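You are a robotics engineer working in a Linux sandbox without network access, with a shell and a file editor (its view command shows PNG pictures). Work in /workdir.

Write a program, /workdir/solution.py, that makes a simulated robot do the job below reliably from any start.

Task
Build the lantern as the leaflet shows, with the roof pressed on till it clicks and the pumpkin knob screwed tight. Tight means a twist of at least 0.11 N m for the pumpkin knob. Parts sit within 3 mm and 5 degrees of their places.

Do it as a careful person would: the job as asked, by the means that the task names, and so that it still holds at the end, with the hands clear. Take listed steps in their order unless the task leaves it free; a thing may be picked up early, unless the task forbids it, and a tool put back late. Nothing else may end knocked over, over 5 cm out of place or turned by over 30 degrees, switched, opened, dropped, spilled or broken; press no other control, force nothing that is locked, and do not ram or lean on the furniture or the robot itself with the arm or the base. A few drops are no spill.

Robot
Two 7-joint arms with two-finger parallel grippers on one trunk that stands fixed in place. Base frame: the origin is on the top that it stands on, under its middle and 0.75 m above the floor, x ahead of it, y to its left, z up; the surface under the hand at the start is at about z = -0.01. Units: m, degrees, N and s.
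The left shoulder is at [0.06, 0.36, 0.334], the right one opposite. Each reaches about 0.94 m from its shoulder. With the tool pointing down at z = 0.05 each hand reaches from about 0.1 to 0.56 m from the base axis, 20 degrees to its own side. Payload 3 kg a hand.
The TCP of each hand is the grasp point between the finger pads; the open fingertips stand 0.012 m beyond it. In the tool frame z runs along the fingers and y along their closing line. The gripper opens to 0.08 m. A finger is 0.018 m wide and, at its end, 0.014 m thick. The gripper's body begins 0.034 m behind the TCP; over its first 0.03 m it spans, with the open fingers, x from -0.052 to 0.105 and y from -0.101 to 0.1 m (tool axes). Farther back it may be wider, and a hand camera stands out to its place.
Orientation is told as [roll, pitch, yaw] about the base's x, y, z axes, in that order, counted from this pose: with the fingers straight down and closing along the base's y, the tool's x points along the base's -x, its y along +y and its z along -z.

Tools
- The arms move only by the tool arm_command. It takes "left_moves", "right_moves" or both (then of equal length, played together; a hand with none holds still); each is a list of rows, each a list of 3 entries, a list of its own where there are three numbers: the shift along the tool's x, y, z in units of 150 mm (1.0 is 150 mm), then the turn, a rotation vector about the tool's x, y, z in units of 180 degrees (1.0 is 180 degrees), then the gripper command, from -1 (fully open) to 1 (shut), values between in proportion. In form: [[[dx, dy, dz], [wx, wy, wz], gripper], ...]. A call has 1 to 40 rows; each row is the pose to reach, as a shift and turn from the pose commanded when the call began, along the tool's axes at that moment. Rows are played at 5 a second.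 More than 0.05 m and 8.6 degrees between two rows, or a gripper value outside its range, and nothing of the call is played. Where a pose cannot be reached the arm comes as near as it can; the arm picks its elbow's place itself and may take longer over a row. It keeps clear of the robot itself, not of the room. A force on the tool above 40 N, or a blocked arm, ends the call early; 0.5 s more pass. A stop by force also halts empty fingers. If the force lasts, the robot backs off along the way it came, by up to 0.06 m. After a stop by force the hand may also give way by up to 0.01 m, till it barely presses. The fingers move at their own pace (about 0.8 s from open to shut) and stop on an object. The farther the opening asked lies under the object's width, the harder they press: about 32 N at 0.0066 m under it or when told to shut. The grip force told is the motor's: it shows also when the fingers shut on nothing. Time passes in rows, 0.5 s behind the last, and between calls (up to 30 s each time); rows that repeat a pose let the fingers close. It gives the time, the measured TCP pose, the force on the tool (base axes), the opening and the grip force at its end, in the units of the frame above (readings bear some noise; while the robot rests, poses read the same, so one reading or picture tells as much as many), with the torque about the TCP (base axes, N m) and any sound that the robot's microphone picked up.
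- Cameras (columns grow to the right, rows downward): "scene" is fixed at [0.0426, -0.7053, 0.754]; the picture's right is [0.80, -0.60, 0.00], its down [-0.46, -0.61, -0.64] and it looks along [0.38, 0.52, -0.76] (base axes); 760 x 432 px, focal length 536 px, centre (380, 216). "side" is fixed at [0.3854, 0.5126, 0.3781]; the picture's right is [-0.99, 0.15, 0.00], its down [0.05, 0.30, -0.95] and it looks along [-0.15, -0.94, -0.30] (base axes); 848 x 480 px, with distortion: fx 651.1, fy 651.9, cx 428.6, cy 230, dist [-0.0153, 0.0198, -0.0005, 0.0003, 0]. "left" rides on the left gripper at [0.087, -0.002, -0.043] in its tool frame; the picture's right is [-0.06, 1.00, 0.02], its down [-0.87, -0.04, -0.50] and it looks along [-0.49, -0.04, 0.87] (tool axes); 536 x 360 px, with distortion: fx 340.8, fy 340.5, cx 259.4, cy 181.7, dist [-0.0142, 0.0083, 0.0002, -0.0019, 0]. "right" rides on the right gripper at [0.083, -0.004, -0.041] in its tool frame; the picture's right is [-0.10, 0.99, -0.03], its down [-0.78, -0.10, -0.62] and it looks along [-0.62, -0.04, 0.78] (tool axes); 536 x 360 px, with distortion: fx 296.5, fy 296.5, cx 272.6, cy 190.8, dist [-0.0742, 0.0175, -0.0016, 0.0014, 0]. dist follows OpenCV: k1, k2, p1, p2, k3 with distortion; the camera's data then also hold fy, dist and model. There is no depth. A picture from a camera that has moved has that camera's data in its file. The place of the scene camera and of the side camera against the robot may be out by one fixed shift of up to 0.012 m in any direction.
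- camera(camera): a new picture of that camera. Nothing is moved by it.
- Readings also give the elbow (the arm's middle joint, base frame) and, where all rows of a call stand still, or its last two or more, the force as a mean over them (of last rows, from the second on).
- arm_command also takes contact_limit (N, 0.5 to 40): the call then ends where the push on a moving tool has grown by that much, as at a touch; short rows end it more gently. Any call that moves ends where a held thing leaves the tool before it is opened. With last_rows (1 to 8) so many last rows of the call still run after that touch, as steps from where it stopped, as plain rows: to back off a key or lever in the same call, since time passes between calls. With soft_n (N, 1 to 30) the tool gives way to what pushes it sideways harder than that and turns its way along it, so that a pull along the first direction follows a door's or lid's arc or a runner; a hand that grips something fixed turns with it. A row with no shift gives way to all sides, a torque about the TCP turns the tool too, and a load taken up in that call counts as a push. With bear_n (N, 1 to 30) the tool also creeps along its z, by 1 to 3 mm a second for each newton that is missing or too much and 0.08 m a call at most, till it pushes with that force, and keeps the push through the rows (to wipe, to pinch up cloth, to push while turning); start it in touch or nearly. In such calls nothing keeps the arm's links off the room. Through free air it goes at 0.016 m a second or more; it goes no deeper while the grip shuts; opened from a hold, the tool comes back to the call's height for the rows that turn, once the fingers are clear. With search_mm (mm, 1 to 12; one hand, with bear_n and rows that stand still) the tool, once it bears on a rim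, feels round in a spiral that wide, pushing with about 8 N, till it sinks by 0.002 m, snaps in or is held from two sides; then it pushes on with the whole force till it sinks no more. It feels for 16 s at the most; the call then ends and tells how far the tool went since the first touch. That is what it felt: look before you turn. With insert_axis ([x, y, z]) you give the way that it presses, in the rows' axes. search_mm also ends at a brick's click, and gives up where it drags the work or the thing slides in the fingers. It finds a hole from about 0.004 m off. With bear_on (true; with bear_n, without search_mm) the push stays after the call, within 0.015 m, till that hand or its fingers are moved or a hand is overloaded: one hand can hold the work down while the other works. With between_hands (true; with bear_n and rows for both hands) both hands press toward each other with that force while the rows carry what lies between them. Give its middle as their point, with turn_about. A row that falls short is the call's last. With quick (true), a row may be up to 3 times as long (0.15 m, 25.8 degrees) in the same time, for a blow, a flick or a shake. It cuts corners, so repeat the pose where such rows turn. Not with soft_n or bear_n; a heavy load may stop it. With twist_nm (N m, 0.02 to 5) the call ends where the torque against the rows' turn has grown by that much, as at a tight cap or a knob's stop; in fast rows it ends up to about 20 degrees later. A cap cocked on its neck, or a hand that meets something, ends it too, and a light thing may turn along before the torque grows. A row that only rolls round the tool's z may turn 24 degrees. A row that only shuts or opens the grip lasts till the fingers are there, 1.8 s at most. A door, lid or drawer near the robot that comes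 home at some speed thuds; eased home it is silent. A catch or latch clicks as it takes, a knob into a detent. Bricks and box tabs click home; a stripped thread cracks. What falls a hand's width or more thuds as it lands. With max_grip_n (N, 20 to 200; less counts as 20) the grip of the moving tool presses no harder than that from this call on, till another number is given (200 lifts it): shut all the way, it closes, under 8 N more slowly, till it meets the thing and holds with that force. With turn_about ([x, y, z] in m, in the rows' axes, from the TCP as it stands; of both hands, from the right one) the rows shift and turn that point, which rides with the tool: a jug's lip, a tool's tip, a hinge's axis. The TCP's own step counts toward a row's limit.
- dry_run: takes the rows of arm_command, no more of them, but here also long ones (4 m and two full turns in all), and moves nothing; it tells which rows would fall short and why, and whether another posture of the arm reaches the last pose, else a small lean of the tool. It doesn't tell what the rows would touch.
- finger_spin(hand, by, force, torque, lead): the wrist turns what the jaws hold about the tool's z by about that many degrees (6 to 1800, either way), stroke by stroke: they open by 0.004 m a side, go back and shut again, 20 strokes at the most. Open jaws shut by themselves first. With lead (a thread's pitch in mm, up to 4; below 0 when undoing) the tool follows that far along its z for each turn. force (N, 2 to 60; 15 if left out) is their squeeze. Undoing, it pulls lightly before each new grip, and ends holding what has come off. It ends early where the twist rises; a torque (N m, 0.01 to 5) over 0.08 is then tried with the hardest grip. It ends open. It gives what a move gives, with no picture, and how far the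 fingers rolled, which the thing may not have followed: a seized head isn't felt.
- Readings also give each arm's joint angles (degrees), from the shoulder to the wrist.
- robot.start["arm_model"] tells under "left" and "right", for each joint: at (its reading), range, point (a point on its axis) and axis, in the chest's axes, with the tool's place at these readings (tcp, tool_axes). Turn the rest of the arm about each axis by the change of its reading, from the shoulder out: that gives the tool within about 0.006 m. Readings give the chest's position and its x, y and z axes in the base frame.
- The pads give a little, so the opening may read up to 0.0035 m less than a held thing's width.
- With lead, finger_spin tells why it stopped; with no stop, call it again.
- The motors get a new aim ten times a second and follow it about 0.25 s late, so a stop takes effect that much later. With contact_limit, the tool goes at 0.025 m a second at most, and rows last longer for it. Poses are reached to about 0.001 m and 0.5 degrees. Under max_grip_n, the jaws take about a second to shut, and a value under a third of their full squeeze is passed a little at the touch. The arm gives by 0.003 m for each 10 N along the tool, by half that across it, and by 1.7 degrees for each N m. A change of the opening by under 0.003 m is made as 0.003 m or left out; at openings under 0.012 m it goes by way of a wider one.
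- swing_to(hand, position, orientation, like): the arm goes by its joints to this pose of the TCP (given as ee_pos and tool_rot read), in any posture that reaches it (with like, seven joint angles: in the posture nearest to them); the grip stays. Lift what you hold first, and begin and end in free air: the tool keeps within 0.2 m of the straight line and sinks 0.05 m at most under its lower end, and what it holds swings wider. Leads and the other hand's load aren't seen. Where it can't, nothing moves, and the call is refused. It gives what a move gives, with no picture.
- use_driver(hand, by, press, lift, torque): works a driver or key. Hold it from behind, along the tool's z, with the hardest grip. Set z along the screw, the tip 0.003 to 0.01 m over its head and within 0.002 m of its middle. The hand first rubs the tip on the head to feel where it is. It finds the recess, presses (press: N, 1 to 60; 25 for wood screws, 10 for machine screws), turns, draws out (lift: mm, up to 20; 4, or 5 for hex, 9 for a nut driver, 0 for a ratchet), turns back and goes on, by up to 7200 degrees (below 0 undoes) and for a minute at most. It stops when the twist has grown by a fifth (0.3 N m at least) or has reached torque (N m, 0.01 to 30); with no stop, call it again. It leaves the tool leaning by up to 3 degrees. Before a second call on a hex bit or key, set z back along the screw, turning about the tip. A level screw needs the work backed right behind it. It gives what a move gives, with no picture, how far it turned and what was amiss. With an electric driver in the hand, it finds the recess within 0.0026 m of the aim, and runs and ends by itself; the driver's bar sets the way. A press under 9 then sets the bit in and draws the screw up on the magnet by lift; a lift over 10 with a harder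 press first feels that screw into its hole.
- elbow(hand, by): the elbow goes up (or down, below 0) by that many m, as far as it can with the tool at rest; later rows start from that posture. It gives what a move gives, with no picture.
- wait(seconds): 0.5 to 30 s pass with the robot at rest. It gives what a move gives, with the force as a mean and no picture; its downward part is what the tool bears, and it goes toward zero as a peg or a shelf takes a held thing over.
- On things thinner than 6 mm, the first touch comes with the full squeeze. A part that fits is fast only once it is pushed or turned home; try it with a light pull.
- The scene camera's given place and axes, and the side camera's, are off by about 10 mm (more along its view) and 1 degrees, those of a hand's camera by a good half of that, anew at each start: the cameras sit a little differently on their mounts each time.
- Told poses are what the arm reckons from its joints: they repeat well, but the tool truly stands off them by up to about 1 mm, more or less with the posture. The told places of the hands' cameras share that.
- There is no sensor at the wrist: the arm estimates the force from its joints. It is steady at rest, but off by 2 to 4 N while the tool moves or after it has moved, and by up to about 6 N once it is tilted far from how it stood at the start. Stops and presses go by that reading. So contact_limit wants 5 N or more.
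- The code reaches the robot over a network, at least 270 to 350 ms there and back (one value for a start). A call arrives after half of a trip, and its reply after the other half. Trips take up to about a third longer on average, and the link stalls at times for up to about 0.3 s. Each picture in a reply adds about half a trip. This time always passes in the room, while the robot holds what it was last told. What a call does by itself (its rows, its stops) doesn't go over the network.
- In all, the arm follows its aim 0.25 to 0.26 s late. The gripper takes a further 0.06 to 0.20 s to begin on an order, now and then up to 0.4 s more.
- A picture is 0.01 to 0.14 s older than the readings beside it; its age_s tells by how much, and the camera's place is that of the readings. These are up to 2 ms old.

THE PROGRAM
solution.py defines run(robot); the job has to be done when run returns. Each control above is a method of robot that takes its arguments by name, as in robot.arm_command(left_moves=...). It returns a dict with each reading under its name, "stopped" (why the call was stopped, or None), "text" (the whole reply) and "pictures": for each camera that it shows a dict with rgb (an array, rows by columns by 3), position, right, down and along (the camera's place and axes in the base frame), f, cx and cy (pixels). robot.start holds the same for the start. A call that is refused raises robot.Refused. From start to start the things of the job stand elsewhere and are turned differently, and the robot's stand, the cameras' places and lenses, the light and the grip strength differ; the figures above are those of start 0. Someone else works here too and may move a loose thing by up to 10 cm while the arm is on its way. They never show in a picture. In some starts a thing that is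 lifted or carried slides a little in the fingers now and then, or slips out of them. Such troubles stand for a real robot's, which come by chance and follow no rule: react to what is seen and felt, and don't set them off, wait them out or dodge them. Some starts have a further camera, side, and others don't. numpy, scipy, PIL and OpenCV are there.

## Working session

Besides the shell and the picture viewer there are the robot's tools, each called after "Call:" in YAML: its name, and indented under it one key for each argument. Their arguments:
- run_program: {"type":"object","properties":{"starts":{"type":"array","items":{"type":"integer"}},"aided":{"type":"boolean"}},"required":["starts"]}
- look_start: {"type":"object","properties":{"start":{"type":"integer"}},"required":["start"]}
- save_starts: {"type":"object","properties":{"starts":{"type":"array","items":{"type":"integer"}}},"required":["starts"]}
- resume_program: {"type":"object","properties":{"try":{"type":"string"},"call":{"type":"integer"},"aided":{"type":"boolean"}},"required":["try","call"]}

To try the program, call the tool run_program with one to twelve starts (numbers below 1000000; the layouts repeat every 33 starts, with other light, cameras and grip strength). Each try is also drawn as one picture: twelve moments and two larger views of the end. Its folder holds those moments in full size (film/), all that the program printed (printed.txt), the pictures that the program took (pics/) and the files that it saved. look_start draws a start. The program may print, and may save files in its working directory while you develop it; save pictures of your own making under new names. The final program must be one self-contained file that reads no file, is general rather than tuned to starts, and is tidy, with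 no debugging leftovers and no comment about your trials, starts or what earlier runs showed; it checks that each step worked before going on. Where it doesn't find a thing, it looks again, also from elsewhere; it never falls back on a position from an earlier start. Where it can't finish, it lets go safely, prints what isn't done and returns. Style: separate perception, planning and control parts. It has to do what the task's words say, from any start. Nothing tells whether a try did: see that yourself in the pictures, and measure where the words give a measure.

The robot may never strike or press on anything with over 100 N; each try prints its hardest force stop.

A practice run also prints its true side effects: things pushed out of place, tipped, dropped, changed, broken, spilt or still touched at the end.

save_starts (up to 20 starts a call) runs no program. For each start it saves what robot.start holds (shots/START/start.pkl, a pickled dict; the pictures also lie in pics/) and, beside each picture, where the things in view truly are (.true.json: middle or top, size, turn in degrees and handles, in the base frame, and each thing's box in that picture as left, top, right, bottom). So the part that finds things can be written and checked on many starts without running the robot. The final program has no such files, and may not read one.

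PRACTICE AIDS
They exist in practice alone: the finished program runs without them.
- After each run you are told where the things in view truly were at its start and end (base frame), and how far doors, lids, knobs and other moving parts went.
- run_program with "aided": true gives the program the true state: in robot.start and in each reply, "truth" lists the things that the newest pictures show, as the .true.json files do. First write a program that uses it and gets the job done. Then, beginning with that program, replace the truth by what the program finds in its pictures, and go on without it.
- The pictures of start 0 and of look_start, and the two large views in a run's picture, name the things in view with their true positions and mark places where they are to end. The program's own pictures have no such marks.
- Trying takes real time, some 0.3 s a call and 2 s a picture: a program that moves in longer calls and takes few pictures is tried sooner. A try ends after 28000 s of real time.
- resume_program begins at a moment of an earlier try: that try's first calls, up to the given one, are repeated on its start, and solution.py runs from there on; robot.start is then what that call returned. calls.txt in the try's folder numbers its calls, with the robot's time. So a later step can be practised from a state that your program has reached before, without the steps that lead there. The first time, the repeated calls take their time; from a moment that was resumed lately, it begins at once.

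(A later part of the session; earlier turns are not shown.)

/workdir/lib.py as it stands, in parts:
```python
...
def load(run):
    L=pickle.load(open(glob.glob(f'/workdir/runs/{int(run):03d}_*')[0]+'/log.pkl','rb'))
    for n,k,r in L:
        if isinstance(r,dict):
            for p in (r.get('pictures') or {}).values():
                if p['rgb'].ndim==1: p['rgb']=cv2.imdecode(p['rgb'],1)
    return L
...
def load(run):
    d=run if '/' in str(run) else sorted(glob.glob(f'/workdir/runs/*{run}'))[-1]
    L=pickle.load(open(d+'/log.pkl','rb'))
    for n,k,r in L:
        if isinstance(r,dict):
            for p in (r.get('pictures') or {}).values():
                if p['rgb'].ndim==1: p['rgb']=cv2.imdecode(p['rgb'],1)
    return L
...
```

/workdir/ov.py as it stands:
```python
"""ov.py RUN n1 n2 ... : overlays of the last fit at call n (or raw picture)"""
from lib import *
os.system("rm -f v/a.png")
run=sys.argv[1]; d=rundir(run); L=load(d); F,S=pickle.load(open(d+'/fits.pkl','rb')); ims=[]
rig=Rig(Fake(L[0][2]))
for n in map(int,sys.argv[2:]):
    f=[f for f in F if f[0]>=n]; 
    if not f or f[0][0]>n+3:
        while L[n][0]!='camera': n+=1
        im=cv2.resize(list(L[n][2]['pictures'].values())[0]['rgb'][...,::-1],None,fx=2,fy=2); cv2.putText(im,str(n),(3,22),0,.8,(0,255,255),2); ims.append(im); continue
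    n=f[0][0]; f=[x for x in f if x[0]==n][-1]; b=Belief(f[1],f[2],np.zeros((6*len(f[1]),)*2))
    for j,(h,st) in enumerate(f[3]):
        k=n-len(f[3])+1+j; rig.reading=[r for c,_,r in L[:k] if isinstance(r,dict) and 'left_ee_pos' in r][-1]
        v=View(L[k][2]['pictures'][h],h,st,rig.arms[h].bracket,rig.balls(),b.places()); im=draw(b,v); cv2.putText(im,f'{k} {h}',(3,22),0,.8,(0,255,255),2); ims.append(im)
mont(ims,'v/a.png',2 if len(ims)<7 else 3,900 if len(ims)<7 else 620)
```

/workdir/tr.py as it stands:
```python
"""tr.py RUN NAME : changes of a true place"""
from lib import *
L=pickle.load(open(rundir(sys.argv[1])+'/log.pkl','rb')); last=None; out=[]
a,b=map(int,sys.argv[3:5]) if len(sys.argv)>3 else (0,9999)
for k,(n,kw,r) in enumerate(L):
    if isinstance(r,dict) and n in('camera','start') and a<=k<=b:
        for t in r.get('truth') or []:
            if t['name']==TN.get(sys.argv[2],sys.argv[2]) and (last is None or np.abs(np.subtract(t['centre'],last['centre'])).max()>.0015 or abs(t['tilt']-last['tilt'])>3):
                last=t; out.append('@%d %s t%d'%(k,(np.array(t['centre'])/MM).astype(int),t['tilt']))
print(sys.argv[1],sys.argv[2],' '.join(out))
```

View /workdir/v/a.png

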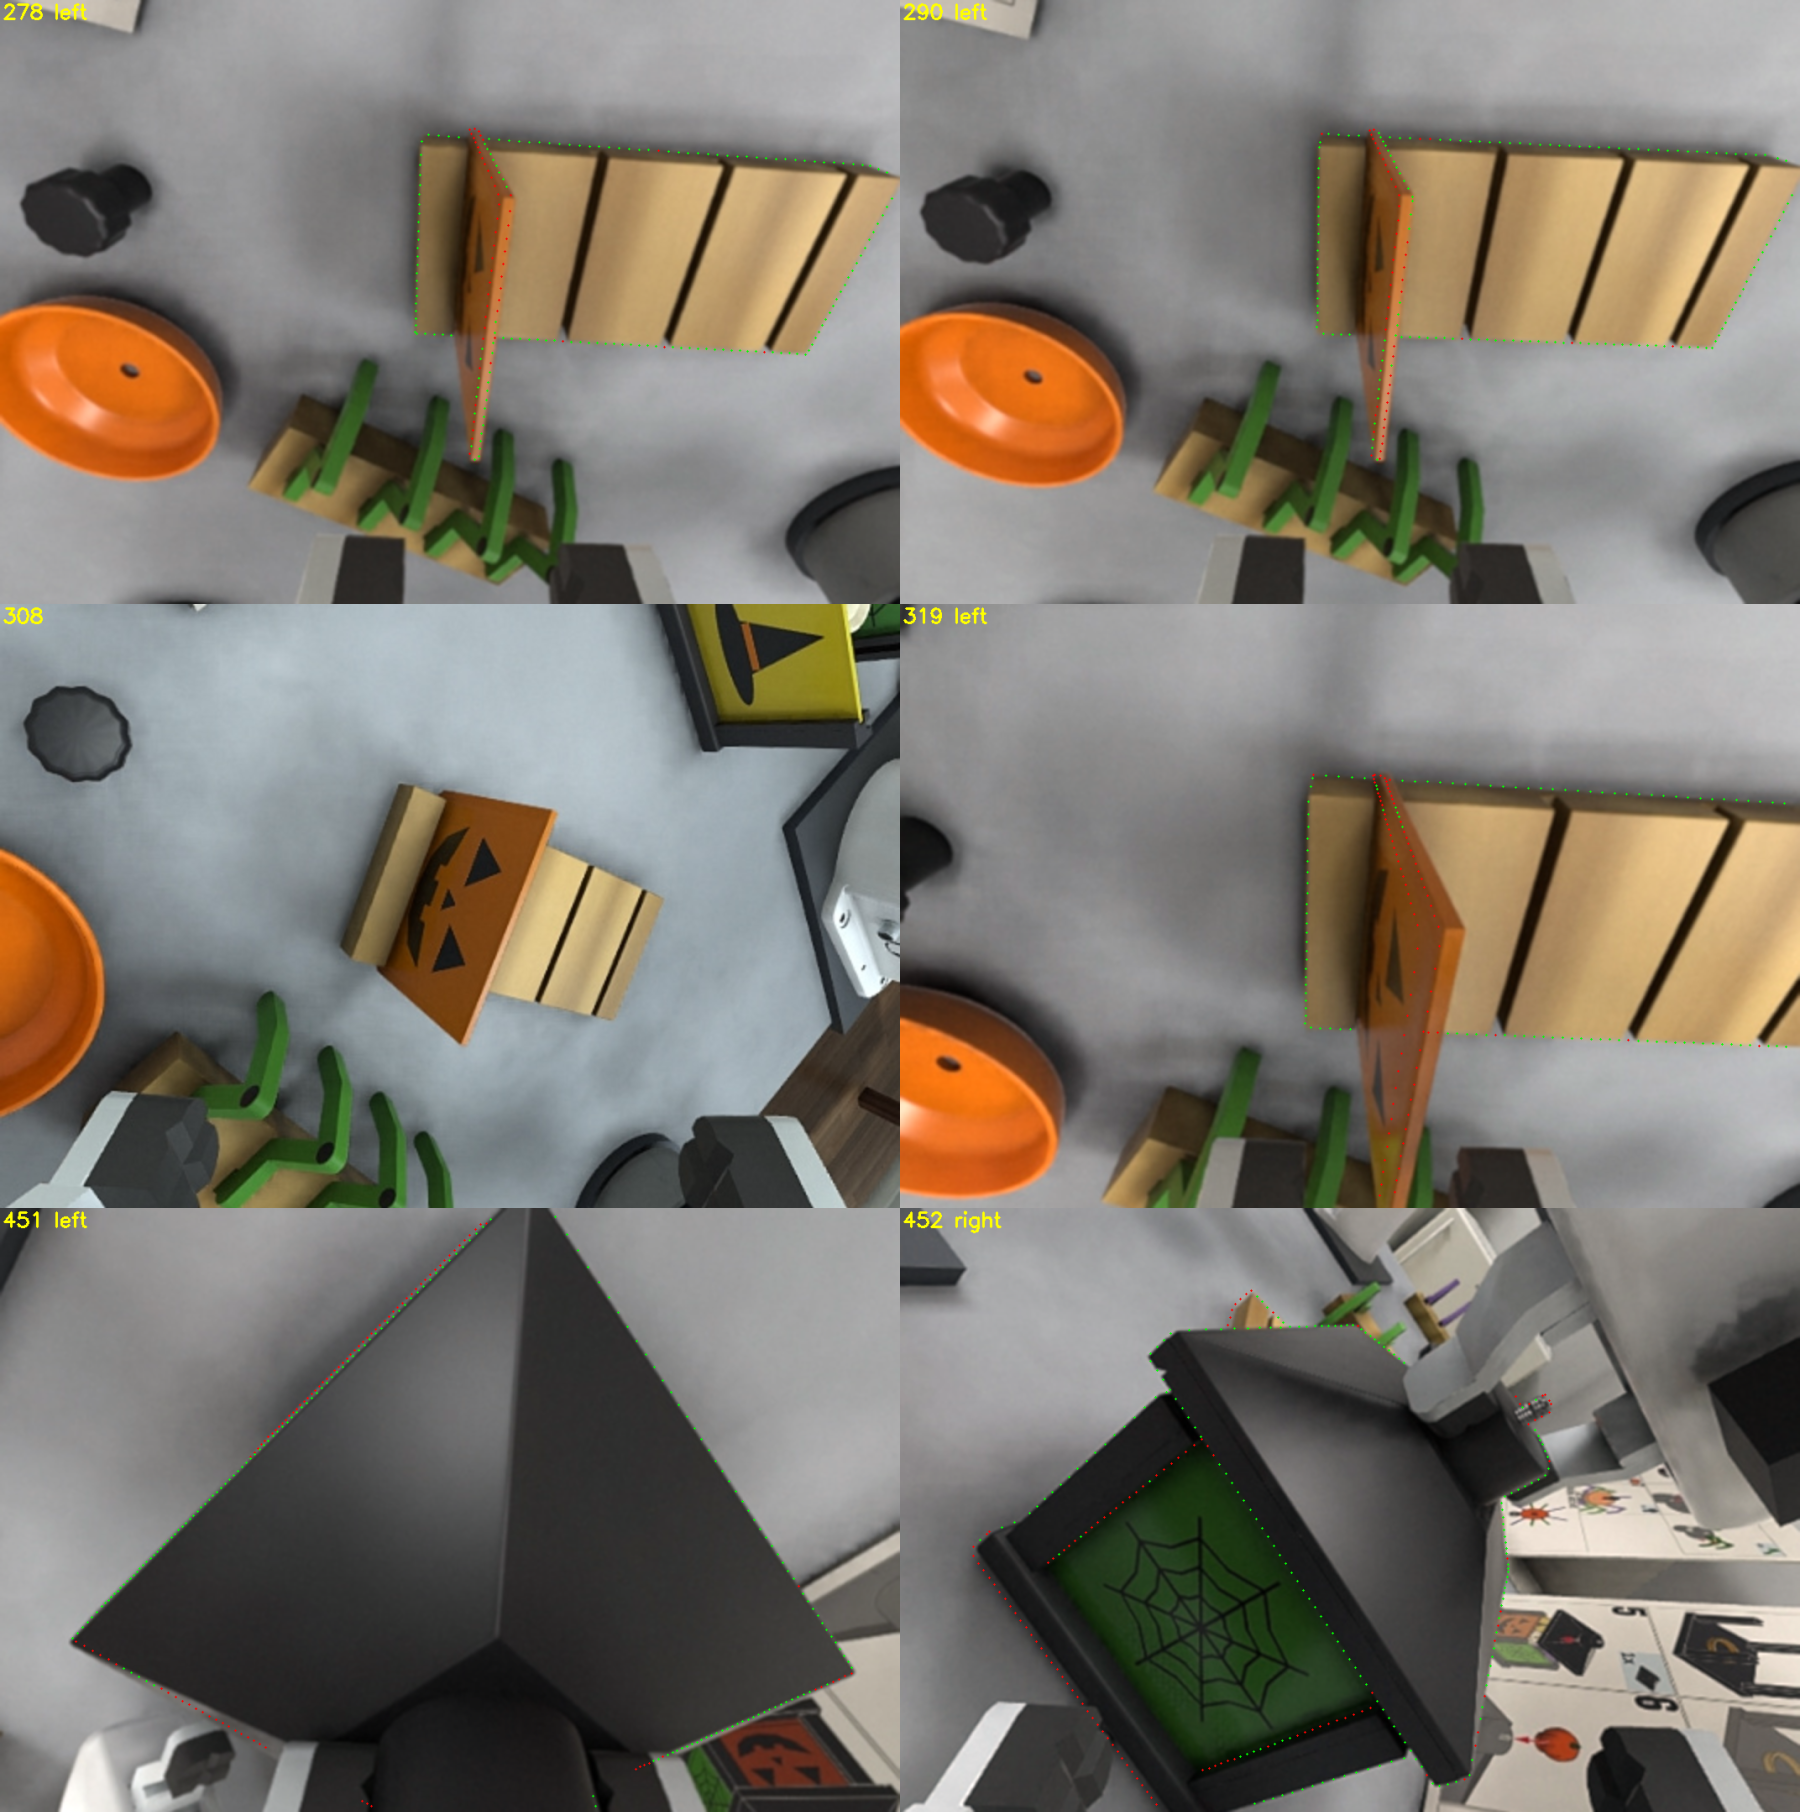

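```bash
cd /workdir && python3 tr.py 42_148 'limb holder' | cut -c1-200 | head; python3 tr.py 42_148 knob 500 800 | cut -c1-160 | head -20; python3 ov.py 42_148 727 731; ./seg 42_148 636 690 'camera|dry_run|update' | cut -c1-230
```

```text
42_148 limb holder @0 [ 147 -563   29] t0 @632 [ 169 -558   29] t0 @738 [ 152 -564   29] t0
42_148 knob @509 [ 139 -473    9] t0 @559 [ 150 -473    9] t0 @632 [ 163 -468   10] t44 @707 [ 173 -461    9] t90 @772 [412  -2  52] t8 @780 [406   3   9] t0
#636 sw R [0.2401 -0.5871 0.292] [5.5 44.2 -10.4] q [-40 -15 0 142 -15 96 -23] dq 1 F [-0.3 -2.4 2.5] 0.12 g 0.0 27.0
#637 sw R [0.2155 -0.3968 0.1752] [4.7 51.9 4.1] q [-12 -14 5 164 -4 82 -8] dq 0 F [-0.2 -3.3 2.0] -0.03 g 0.0 27.4
#638 sw R [0.2224 -0.4359 0.0982] [6.0 50.9 29.6] q [-12 1 6 166 -24 64 -12] dq 7 F [1.1 -2.1 1.9] 0.21 g 0.0 27.5
#641 sw R [0.2405 -0.4958 0.2104] [21.4 21.8 -4.8] q [-36 -28 -5 164 3 74 -33] dq 1 F [0.4 -0.9 2.6] 0.4 g 0.0 27.4
#642 sw R [0.2973 -0.6578 0.3071] [4.0 19.0 -26.4] q [-60 -16 10 137 -2 78 -23] dq 1 F [0.1 0.4 2.5] 0.27 g 0.0 27.0
#643 sw R [0.0567 -0.5505 0.2043] [43.7 41.6 -66.2] q [-107 -11 2 157 14 91 -29] dq 3 F [-1.3 -1.3 5.1] 0.26 g 0.0 27.2
find knob [0.74 0.73 0.68 0.61]
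STEP knob at 645 cpu 755
PLAN knob [None None]
Setback: neither hand has room to get the knob to its seat
STEP knob at 645 cpu 823
PLAN knob [None None]
Setback: neither hand has room to get the knob to its seat
STEP knob at 645 cpu 889
PLAN knob [('right' 'knob' 8.0 30 [5.0 -3.0 22.0] [-0.6 0.2 -0.8] [35 30 -24 -168 138 181 61]) ('right' 'knob' 8.0 30 [5.0 -3.0 22.0] [-0.6 0.2 -0.8] [35 30 -24 -168 138 181 61])]
#646 go R [0.0569 -0.5508 0.2042] [43.5 41.6 -66.1] q [-107 -11 2 157 13 90 -29] F [-1.4 -1.4 5.0] 0.26 g 0.0426 0.0
#647 sw R [0.246 -0.6516 0.274] [42.6 28.4 -101.5] q [-93 -28 13 160 60 72 -2] dq 3 F [-0.7 -0.7 2.2] 0.29 g 0.0426 0.1
#648 sw R [0.3638 -0.6457 0.3923] [62.5 47.2 -123.1] q [-69 -44 15 164 104 48 26] dq 3 F [-1.5 -1.2 2.2] 0.36 g 0.0426 0.1
#649 sw R [0.5062 -0.5112 0.3496] [44.8 46.8 -131.3] q [-32 -26 18 151 122 16 25] dq 1 F [-1.0 -1.7 3.0] 0.19 g 0.0426 0.0
#650 sw R [0.4926 -0.2621 0.2673] [23.2 28.2 -136.8] q [ 7 -7 19 139 139 -19 25] dq 1 F [-0.6 -0.2 2.4] 0.18 g 0.0426 0.1
# sw REFUSED it found no way there; nothing moved
#652 sw R [0.3606 -0.3619 0.0794] [6.7 7.0 -168.1] q [ 7 12 8 152 140 -13 42] dq 8 F [0.6 0.4 0.9] 0.42 g 0.0426 0.1
# sw REFUSED it found no way there; nothing moved
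#654 go R [0.3614 -0.362 0.0996] [6.8 7.0 -168.1] q [ -2 9 16 150 147 -17 33] F [-0.3 -1.0 1.5] -0.11 g 0.0426 0.1
# sw REFUSED it found no way there; nothing moved
# sw REFUSED it found no way there; nothing moved
#657 sw R [0.3066 -0.4087 0.0677] [9.2 -1.2 -173.8] q [ 2 14 7 155 139 -17 42] dq 5 F [1.3 0.2 1.3] 0.09 g 0.0426 0.1
# sw REFUSED it found no way there; nothing moved
#659 go R [0.3068 -0.4086 0.0776] [9.5 -1.5 -173.8] q [ -1 12 10 155 142 -19 38] F [0.9 -0.9 1.0] 0.3 g 0.0426 0.1
#660 sw R [0.2286 -0.4191 0.093] [13.7 -7.7 -179.2] q [ 2 7 9 165 143 -22 45] dq 2 F [0.3 -0.3 2.2] 0.14 g 0.0426 0.1
# sw REFUSED it found no way there; nothing moved
#662 go R [0.2293 -0.4189 0.1134] [14.1 -8.0 -179.1] q [ -1 3 10 164 149 -26 37] F [0.8 -0.8 1.2] 0.05 g 0.0426 0.0
#663 sw R [0.4457 -0.4191 0.2432] [37.7 12.2 -101.6] q [ -5 -23 9 164 100 3 12] dq 0 F [-0.4 -0.7 2.5] 0.22 g 0.0426 0.0
#664 sw R [0.5258 -0.3311 0.5998] [55.4 -5.9 -39.5] q [ -3 -34 -5 129 49 57 12] dq 1 F [-0.9 0.3 4.7] -0.01 g 0.0426 0.0
#665 sw R [0.4914 -0.3604 0.5387] [0.2 -4.8 0.3] q [ 0 -25 0 115 0 85 0] dq 0 F [0.4 -0.2 -0.1] 0.05 g 0.0426 0.0
#666 sw R [0.5346 -0.2665 0.4143] [33.7 -2.1 -18.8] q [ 6 -21 -3 135 36 57 3] dq 1 F [-1.2 -0.5 4.0] 0.35 g 0.0426 0.1
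#667 sw R [0.5086 -0.2981 0.2671] [40.8 15.2 -57.7] q [ 9 -18 -4 155 72 29 6] dq 0 F [-0.6 0.1 3.8] 0.3 g 0.0426 0.0
#668 sw R [0.3523 -0.3605 0.1413] [12.8 15.0 -150.6] q [ 15 -8 7 165 123 -12 50] dq 5 F [-0.9 -0.7 2.2] 0.12 g 0.0426 0.1
# sw REFUSED it found no way there; nothing moved
#670 sw R [0.3248 -0.353 0.1187] [10.9 10.0 -154.9] q [ 17 -3 8 165 128 -13 52] dq 8 F [0.6 -1.1 1.1] 0.25 g 0.0426 0.0
#671 sw R [0.2975 -0.3864 0.1221] [8.5 8.6 -172.8] q [ 16 -5 -2 164 143 -16 43] dq 3 F [0.5 0.2 0.9] 0.21 g 0.0426 0.1
# sw REFUSED it found no way there; nothing moved
#673 sw R [0.2477 -0.3843 0.1072] [13.2 -4.1 -170.3] q [ 20 3 0 164 147 -23 42] dq 3 F [-0.4 -0.3 0.7] 0.42 g 0.0426 0.1
# sw REFUSED it found no way there; nothing moved
#675 go R [0.2474 -0.3844 0.1267] [12.7 -4.4 -170.2] q [ 18 -1 -1 164 152 -27 33] F [0.0 -0.8 1.8] 0.19 g 0.0426 0.0
Setback: the right arm finds no way
STEP knob at 675 cpu 907
PLAN shove [('right' 'knob' 4.8 0 [30.0 -1.0 25.0] [-0.3 -0.2 -0.9] [89 73 -64 -172 78 103 17])]
#676 go R [0.2475 -0.3844 0.1269] [12.7 -4.4 -170.3] q [ 18 -1 -1 164 152 -27 33] F [0.0 -0.9 1.8] 0.18 g 0.0 24.8
#677 sw R [0.5174 -0.3733 0.3529] [-8.8 49.3 -169.6] q [ 66 -41 -54 138 128 -23 30] dq 1 F [-1.5 -0.9 2.4] 0.36 g 0.0 24.3
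#678 sw R [0.4895 -0.0058 0.304] [9.2 62.9 -105.6] q [102 -11 -62 137 121 19 32] dq 5 F [-0.2 -1.1 5.2] 0.33 g 0.0 24.3
#679 sw R [0.161 0.222 0.2905] [39.6 65.1 -19.6] q [144 10 -74 135 114 55 29] dq 5 F [0.7 -2.1 5.2] 0.32 g 0.0 24.7
#680 sw R [0.3535 -0.1208 0.1385] [-3.3 55.1 -73.8] q [106 37 -85 154 92 92 25] dq 4 F [0.0 -0.4 3.3] 0.1 g 0.0 24.5
#681 sw R [0.3919 -0.2504 0.149] [28.4 54.4 -65.0] q [ 93 30 -95 162 94 88 4] dq 1 F [-0.5 -1.4 5.5] 0.22 g 0.0 24.5
#682 sw R [0.2041 -0.4702 0.1116] [-35.2 0.1 -89.8] q [ 92 72 -85 169 57 83 21] dq 2 F [-0.5 -1.5 2.4] 0.25 g 0.0 24.2
Setback: the right arm cannot go on from this posture
STEP knob at 685 cpu 983
PLAN shove [('right' 'knob' 5.2 0 [28.0 3.0 32.0] [0.1 -0.2 -1.0] [-18 15 -6 -166 -29 126 34])]
#686 go R [0.2042 -0.4702 0.1116] [-35.2 0.1 -89.8] q [ 92 72 -85 169 57 83 21] F [-0.6 -1.5 2.3] 0.25 g 0.0 24.1
#687 sw R [0.345 -0.2814 0.151] [-33.5 45.1 -115.6] q [ 88 30 -96 158 68 91 40] dq 0 F [-0.2 -1.0 3.8] 0.18 g 0.0 24.1
#688 sw R [0.2517 -0.2978 0.146] [-6.1 56.4 -39.9] q [ 44 -5 -49 161 21 76 18] dq 2 F [0.3 -1.2 2.9] 0.09 g 0.0 23.8
#689 sw R [0.3657 -0.4174 0.2805] [-16.5 5.4 15.3] q [ 4 -41 -7 164 -26 60 -3] dq 1 F [-0.7 0.8 0.4] 0.36 g 0.0 24.9
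#690 sw R [0.2285 -0.4651 0.092] [-39.5 42.8 -44.5] q [-11 8 -5 158 -19 68 28] dq 5 F [0.3 -3.1 2.9] -0.02 g 0.0 24.9
```

View /workdir/v/a.png

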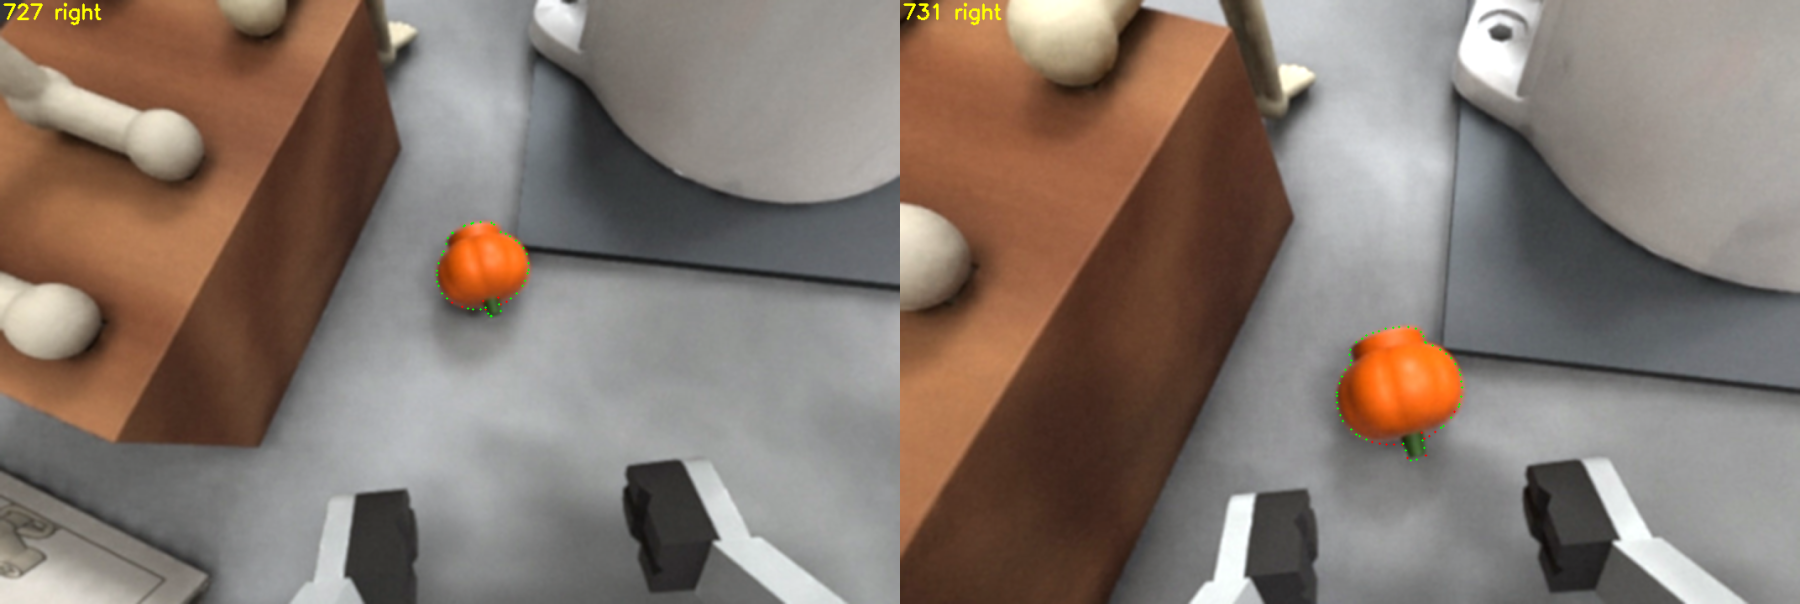

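```bash
cd /workdir && ./seg 42_148 574 634 'camera|dry_run|update' | cut -c1-200; python3 - <<'EOF'
import pickle
L=pickle.load(open('/workdir/runs/042_start148/log.pkl','rb'))
print([(n,[round(x*1000) for x in t['centre'][:2]],t['yaw']) for n,(c,k,r) in enumerate(L) if 500<n<745 and isinstance(r,dict) for t in r.get('truth') or [] if t['name']=='limb holder' and c=='camera'])
EOF
```

```text
find knob [0.9 0.89 0.79 0.79]
STEP knob at 574 cpu 388
PLAN knob [None None]
Setback: neither hand has room to get the knob to its seat
STEP knob at 574 cpu 445
PLAN knob [None None]
Setback: neither hand has room to get the knob to its seat
STEP knob at 574 cpu 497
PLAN shove [('right' 'knob' 6.9 0 [5.0 4.0 47.0] [0.8 -0.1 -0.6] [-32 15 4 -167 -36 125 37])]
#575 go R [0.0419 -0.5581 0.2028] [43.6 41.6 -66.0] q [-107 -9 0 155 12 91 -30] F [-0.4 -0.6 4.4] 0.04 g 0.0 27.4
#576 sw R [0.0871 -0.6411 0.1897] [-6.7 33.5 -64.2] q [-77 -13 0 155 -14 70 -6] dq 2 F [-0.2 -1.9 2.5] -0.1 g 0.0 27.5
#577 sw R [0.3909 -0.7707 0.3189] [4.2 9.7 -59.1] q [-61 2 8 116 5 71 5] dq 2 F [-0.2 -0.7 1.2] 0.06 g 0.0 27.7
#578 sw R [0.4114 -0.866 0.3895] [1.7 -24.5 -64.9] q [-61 -2 6 120 -4 37 12] dq 8 F [0.1 -0.4 1.2] 0.01 g 0.0 26.8
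#579 sw R [0.4312 -0.4752 0.2359] [-38.2 1.1 -4.7] q [-33 -19 29 155 -40 49 28] dq 0 F [0.5 -1.3 0.3] 0.12 g 0.0 27.0
#580 sw R [0.302 -0.4427 0.0777] [-31.4 35.0 10.7] q [-32 6 32 162 -52 56 26] dq 3 F [0.9 -1.9 0.5] -0.04 g 0.0 27.3
#581 sw R [0.2154 -0.4718 0.0892] [-39.7 42.7 -44.4] q [-29 8 10 159 -23 68 30] dq 2 F [0.0 -2.2 1.3] -0.05 g 0.0 27.2
#585 go R [0.1702 -0.4771 0.0582] [-39.7 42.7 -44.2] q [-30 12 6 164 -30 59 34] F [-0.5 -2.1 2.8] -0.02 g 0.0 27.6
#588 go R [0.1467 -0.4801 0.0411] [-39.7 42.7 -44.2] q [-31 15 3 166 -36 55 37] F [-0.5 -1.7 1.6] 0.08 g 0.0 27.3
#589 go R [0.1468 -0.48 0.0411] [-39.7 42.7 -44.2] q [-31 15 3 166 -36 55 37] F [-0.4 -1.7 1.5] 0.07 g 0.0 27.4
#590 go R [0.1469 -0.48 0.0399] [-39.7 42.7 -44.2] q [-31 16 3 166 -36 55 37] F [-0.3 -1.9 2.4] 0.08 g 0.0 26.9
#591 go R [0.1469 -0.48 0.0396] [-39.7 42.8 -44.2] q [-31 16 3 166 -36 55 37] F [-1.2 -2.0 6.4] 0.13 g 0.0 27.5
#592 go R [0.2019 -0.4571 0.0389] [-39.7 42.7 -44.2] q [-28 18 9 159 -27 59 36] F [0.6 -1.5 1.9] 0.08 g 0.0 27.2
#593 go R [0.2018 -0.4571 0.0389] [-39.7 42.7 -44.2] q [-28 18 9 159 -27 59 36] F [0.5 -1.6 2.0] 0.08 g 0.0 27.7
#594 go R [0.2386 -0.4527 0.0797] [-39.7 42.7 -44.2] q [-26 12 12 156 -20 68 32] F [1.2 -2.3 1.9] -0.09 g 0.0 27.1
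STEP knob at 594 cpu 558
#595 sw R [0.3099 -0.4478 0.2861] [-14.0 44.2 -43.1] q [-22 -15 1 143 2 99 16] dq 1 F [0.8 -1.6 2.7] 0.02 g 0.0 27.7
#598 sw R [0.1631 -0.6081 0.2547] [43.6 41.4 -26.2] q [-68 -4 -6 139 7 102 -32] dq 6 F [-0.5 -0.6 5.2] 0.37 g 0.0 27.8
find knob [0.88 0.88 0.8 0.79]
#601 sw R [0.3922 -0.4888 0.3789] [-30.3 19.9 -2.0] q [-30 -30 22 141 -23 81 -8] dq 0 F [-0.2 -1.3 0.1] 0.02 g 0.0 28.0
#602 sw R [0.287 -0.4208 0.1348] [8.7 44.8 58.2] q [ -4 -8 9 164 -30 64 -27] dq 0 F [0.1 -1.9 0.9] 0.11 g 0.0 27.5
#603 sw R [0.2067 -0.4428 0.0963] [5.9 51.0 29.8] q [-10 -1 3 168 -26 62 -12] dq 3 F [1.1 -1.9 1.3] 0.07 g 0.0 27.1
#606 sw R [0.2349 -0.4986 0.1762] [-6.4 42.6 3.2] q [-20 -17 0 164 -23 73 -12] dq 1 F [0.2 -2.0 1.6] 0.0 g 0.0 26.9
#607 sw R [0.1516 -0.6948 0.4192] [38.6 -9.6 -68.0] q [-80 -37 -12 144 32 81 -33] dq 3 F [-0.8 -0.8 1.4] 0.19 g 0.0 27.5
#608 sw R [0.041 -0.5576 0.2027] [43.8 41.4 -66.1] q [-108 -9 0 155 12 91 -30] dq 1 F [-1.4 -0.1 6.2] 0.1 g 0.0 27.5
find knob [0.89 0.87 0.79 0.77]
STEP knob at 610 cpu 563
PLAN knob [None None]
Setback: neither hand has room to get the knob to its seat
STEP knob at 610 cpu 630
PLAN knob [None None]
Setback: neither hand has room to get the knob to its seat
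STEP knob at 610 cpu 689
PLAN shove [('right' 'knob' 6.6 0 [5.0 -7.0 46.0] [-0.3 -0.8 -0.6] [-35 14 5 -168 -38 127 29])]
#611 go R [0.0411 -0.558 0.203] [43.6 41.3 -66.1] q [-108 -10 0 155 12 91 -30] F [-1.1 -0.1 6.3] 0.12 g 0.0 27.2
#612 sw R [0.2989 -0.6166 0.2674] [-27.7 25.4 -23.1] q [-50 -19 18 150 -28 70 -3] dq 1 F [-0.5 -0.6 0.7] 0.3 g 0.0 27.3
#613 sw R [0.2435 -0.5601 0.2257] [-20.5 37.8 -31.0] q [-60 -19 27 154 -16 78 -4] dq 0 F [0.7 -2.1 2.1] 0.32 g 0.0 26.7
#614 sw R [0.305 -0.4276 0.1968] [-26.5 18.7 -23.8] q [-20 -24 18 164 -13 66 23] dq 0 F [0.2 -2.0 0.5] -0.02 g 0.0 27.2
#615 sw R [0.2119 -0.4733 0.0916] [-30.5 45.9 -33.0] q [-30 5 10 162 -23 66 21] dq 3 F [1.3 -2.0 2.4] 0.15 g 0.0 27.2
#619 go R [0.1691 -0.478 0.0588] [-30.5 45.8 -33.0] q [-32 10 6 166 -31 57 25] F [0.4 -3.1 2.0] 0.08 g 0.0 27.5
#622 go R [0.1453 -0.4811 0.0411] [-30.9 45.6 -33.1] q [-32 14 3 168 -38 52 29] F [1.3 -1.1 2.5] 0.16 g 0.0 27.3
#623 go R [0.1453 -0.4811 0.0411] [-30.8 45.7 -33.1] q [-32 14 3 168 -38 52 28] F [1.4 -1.4 2.4] 0.16 g 0.0 27.1
#624 go R [0.1453 -0.4809 0.0399] [-30.8 45.7 -33.1] q [-32 14 3 168 -38 52 29] F [1.0 -1.0 3.0] 0.13 g 0.0 26.9
#625 go R [0.1455 -0.4808 0.039] [-30.9 45.6 -33.1] q [-32 14 3 168 -38 52 29] F [0.6 -0.9 3.2] 0.21 g 0.0 26.9
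#626 go R [0.1457 -0.4808 0.0387] [-30.9 45.4 -33.2] q [-32 14 3 168 -38 52 29] F [0.4 -1.2 6.2] 0.19 g 0.0 27.5
#627 go R [0.2004 -0.4577 0.0376] [-30.7 45.7 -33.0] q [-31 17 11 161 -28 57 29] F [-0.1 -2.2 1.9] 0.08 g 0.0 27.2
#628 go R [0.2003 -0.4577 0.0376] [-30.7 45.7 -33.0] q [-31 17 11 161 -28 57 29] F [0.0 -2.1 2.0] 0.09 g 0.0 26.8
#629 go R [0.2362 -0.4538 0.0798] [-30.7 45.7 -33.0] q [-30 10 14 158 -21 66 24] F [-0.4 -2.0 1.4] 0.08 g 0.0 26.9
STEP knob at 629 cpu 751
#630 sw R [0.3084 -0.4472 0.2866] [-13.5 44.0 -42.9] q [-22 -16 1 143 2 98 16] dq 1 F [0.4 -2.0 2.2] 0.18 g 0.0 27.2
#633 sw R [0.1615 -0.607 0.2549] [43.7 41.2 -25.8] q [-68 -4 -5 139 7 102 -32] dq 5 F [-0.7 -0.1 5.2] 0.19 g 0.0 27.6
[(509, [147, -564], -96.0), (510, [147, -564], -96.0), (518, [147, -564], -96.0), (525, [147, -564], -96.0), (528, [147, -564], -96.0), (532, [147, -564], -96.0), (537, [147, -564], -96.0), (542, [147, -564], -96.0), (546, [147, -564], -96.0), (559, [147, -564], -96.0), (563, [147, -564], -96.0), (566, [147, -564], -96.0), (574, [147, -564], -96.0), (583, [147, -564], -96.0), (587, [147, -564], -96.0), (597, [147, -564], -96.0), (600, [147, -564], -96.0), (605, [147, -564], -96.0), (610, [147, -564], -96.0), (617, [147, -564], -96.0), (621, [147, -564], -96.0), (632, [169, -558], -103.0), (635, [169, -558], -103.0), (640, [169, -558], -103.0), (645, [169, -558], -103.0), (684, [169, -558], -103.0), (692, [169, -558], -103.0), (696, [169, -558], -103.0), (707, [169, -558], -103.0), (710, [169, -558], -103.0), (715, [169, -558], -103.0), (720, [169, -558], -103.0), (727, [169, -558], -103.0), (731, [169, -558], -103.0), (738, [152, -565], -99.0), (741, [152, -565], -99.0)]
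```

```bash
cd /workdir && cat src/30_space.py | sed -n 1,112p; sed -n 1,116p src/15_robot.py | grep -n "HAND\b" | head
```

```text
# ======================================================================================
# PLANNING
# ======================================================================================

def crowding(room, least, plenty):
    """A cost that is 0 with plenty of room, 1 with the least, and infinite below that."""
    return np.where(room < least, np.inf, ramp(room, plenty, least) ** 2)


def best_of_each(index, cost, count):
    """Positions of the cheapest finite entries for each value of the index."""
    order = np.lexsort((cost, index))
    rank = np.arange(len(order)) - np.searchsorted(index[order], index[order])
    return order[(rank < count) & np.isfinite(cost[order])]


def joint_steps(start, end, step=3 * DEG):
    return np.linspace(start, end, int(abs(end - start).max() / step) + 2)


class Space:
    """Where one arm can go with its load, among points on the things and fixed balls of the robot."""

    PLENTY = 0.04

    def __init__(self, arm, opening, load, points, level, fixed, keep_out):
        self.arm, self.level, self.fixed, self.keep_out = arm, level, fixed, keep_out
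        self.tool_balls, self.guard = np.vstack([arm.gripper(opening), *load]), arm.guard(opening)
        self.tree = cKDTree(points, balanced_tree=False)
        self.top = points[:, 2].max(initial=level)

    def gaps(self, balls):
        """The gap between each ball and the table with the things on it. The fingertips may graze the table."""
        gaps = np.minimum(balls[..., 2] - balls[..., 3] - self.level + 0.002 * (balls[..., 3] < 0.01), self.PLENTY)
        low = balls[..., 2] - balls[..., 3] < self.top + self.PLENTY
        for chosen in (low & (balls[..., 3] < 0.025), low & (balls[..., 3] >= 0.025)):
            if chosen.any():
                near = balls[chosen]
                distance = self.tree.query(near[:, :3], eps=0.02,
                                           distance_upper_bound=near[:, 3].max() + self.PLENTY)[0]
                gaps[chosen] = np.minimum(gaps[chosen], distance - near[:, 3])
        return gaps

    def hand_room(self, tools):
        """The gap round the hand. The small balls are the fingertips, which need less of it."""
        balls = carried(tools, self.tool_balls)
        return np.min([(self.gaps(balls) * np.where(balls[..., 3] < 0.01, 3, 1)).min(-1),
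                       between(balls, np.vstack([self.fixed, self.arm.foot])),
                       2 * outside(carried(tools, self.guard), self.keep_out)], axis=0)

    def arm_room(self, q):
        """The gap between the links and everything else, the arm's own hand included."""
        balls = self.arm.balls(q)
        links = balls[..., :Arm.LINK_BALLS, :]
        shoulder, forearm, wrist = links[..., :7, :], links[..., 15:, :], balls[..., 20:, :]
        return np.min([self.gaps(links[..., 7:, :]).min(-1), between(links, self.fixed),
                       between(forearm, self.arm.foot), outside(forearm, self.keep_out),
                       between(wrist, shoulder),
                       (np.minimum(balls[..., :2] - FENCE[0], FENCE[1] - balls[..., :2])
                        - balls[..., 3:]).min((-1, -2))], axis=0)

    def awkwardness(self, q, roll=0.0):
        """The cost of a posture by itself; the last joint is to have that much roll to spare."""
        margins = np.minimum(q - self.arm.low, self.arm.high - q)
        margins[..., 6] -= roll
        return (crowding(margins, 1.5 * DEG, 20 * DEG).sum(-1) + crowding(-q[..., 3], 33 * DEG, 60 * DEG)
                + 0.25 * (q[..., 2] ** 2 + q[..., 4] ** 2) + 0.2 * ramp(margins[..., 6], 90 * DEG, 0))

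    def reach(self, tracks, roll=0.0):
        """The cost of each track of tool poses, and the postures along it."""
        room = self.hand_room(tracks[:, -1])
        room[room > 0] = self.hand_room(tracks[room > 0]).min(1)
        crowded = 2 * crowding(room, 0.002, 0.025)
        live = np.flatnonzero(np.isfinite(crowded))
        index, q = self.arm.solve(tracks[live, -1])
        eased = best_of_each(index, abs(q[:, 4]), 1)
        q = np.vstack([q, self.arm.untwisted(q[eased], tracks[live[index[eased]], -1])])
        index, cost = live[np.append(index, index[eased])], self.awkwardness(q, roll)
        costs, best = np.full(len(tracks), np.inf), np.zeros(tracks.shape[:2] + (7,))
        plain, rest = best_of_each(index, cost, 14), best_of_each(index, cost, 200)
        for tried in (plain, np.setdiff1d(rest, plain)[::2]):
            tried = tried[np.isinf(costs[index[tried]])]
            found, costs[found], best[found] = self._trace(tracks, index[tried], q[tried], roll)
        return costs + crowded, best

    def _trace(self, tracks, index, q, roll):
        """Follows the tracks back from postures at their ends: the index, cost and postures of the best for each."""
        postures, cost = np.repeat(q[:, None], tracks.shape[1], axis=1), np.zeros(len(q))
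        for k in reversed(range(tracks.shape[1])):
            q, reached = self.arm.follow(postures[:, k], tracks[index, k])
            here = self.awkwardness(q, roll) + crowding(self.arm_room(q), 0.012, self.PLENTY)
            postures[:, :k + 1], cost = q[:, None], np.maximum(cost, np.where(reached, here, np.inf))
            kept = best_of_each(index, cost, 6 if k else 1)
            index, cost, postures = index[kept], cost[kept], postures[kept]
        return index, cost, postures

    def swing_room(self, q):
        return np.minimum(self.arm_room(q), self.hand_room(self.arm.tool(q)))

    def route(self, start, goal, rng, avoided, *also):
        """Postures to swing through, past the avoided ones and ending with the goal; None where no way is found.

        The way is also clear in the further spaces that are given.
        """
        ends = np.array([start, goal])
        end_rooms = {space: space.swing_room(ends) - 0.002 for space in (self, *also)}

        def clear(q):
            away = np.linalg.norm(q[:, None] - ends, axis=2)
            wide = [np.linalg.norm(q - bad, axis=1) > 0.5 * np.linalg.norm(bad - ends, axis=1).min() for bad in avoided]
            return np.all(wide + [space.swing_room(q) >= np.minimum((rooms + 0.03 * away).min(1), 0.025)
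                                  for space, rooms in end_rooms.items()], axis=0)
70:    HAND = np.vstack([beads((-0.008, -0.09, -0.046), (-0.008, 0.09, -0.046), 0.013, 13),
77:    ROUGH_HAND = np.vstack([beads((0, -0.06, -0.07), (0, 0.06, -0.07), 0.052, 3),
88:        self.hand = np.vstack([self.HAND, beads((0.04, 0, -0.08), camera, 0.012, 4), beads(camera, camera, 0.023, 1)])
110:    def balls(self, q, hand=ROUGH_HAND):
```

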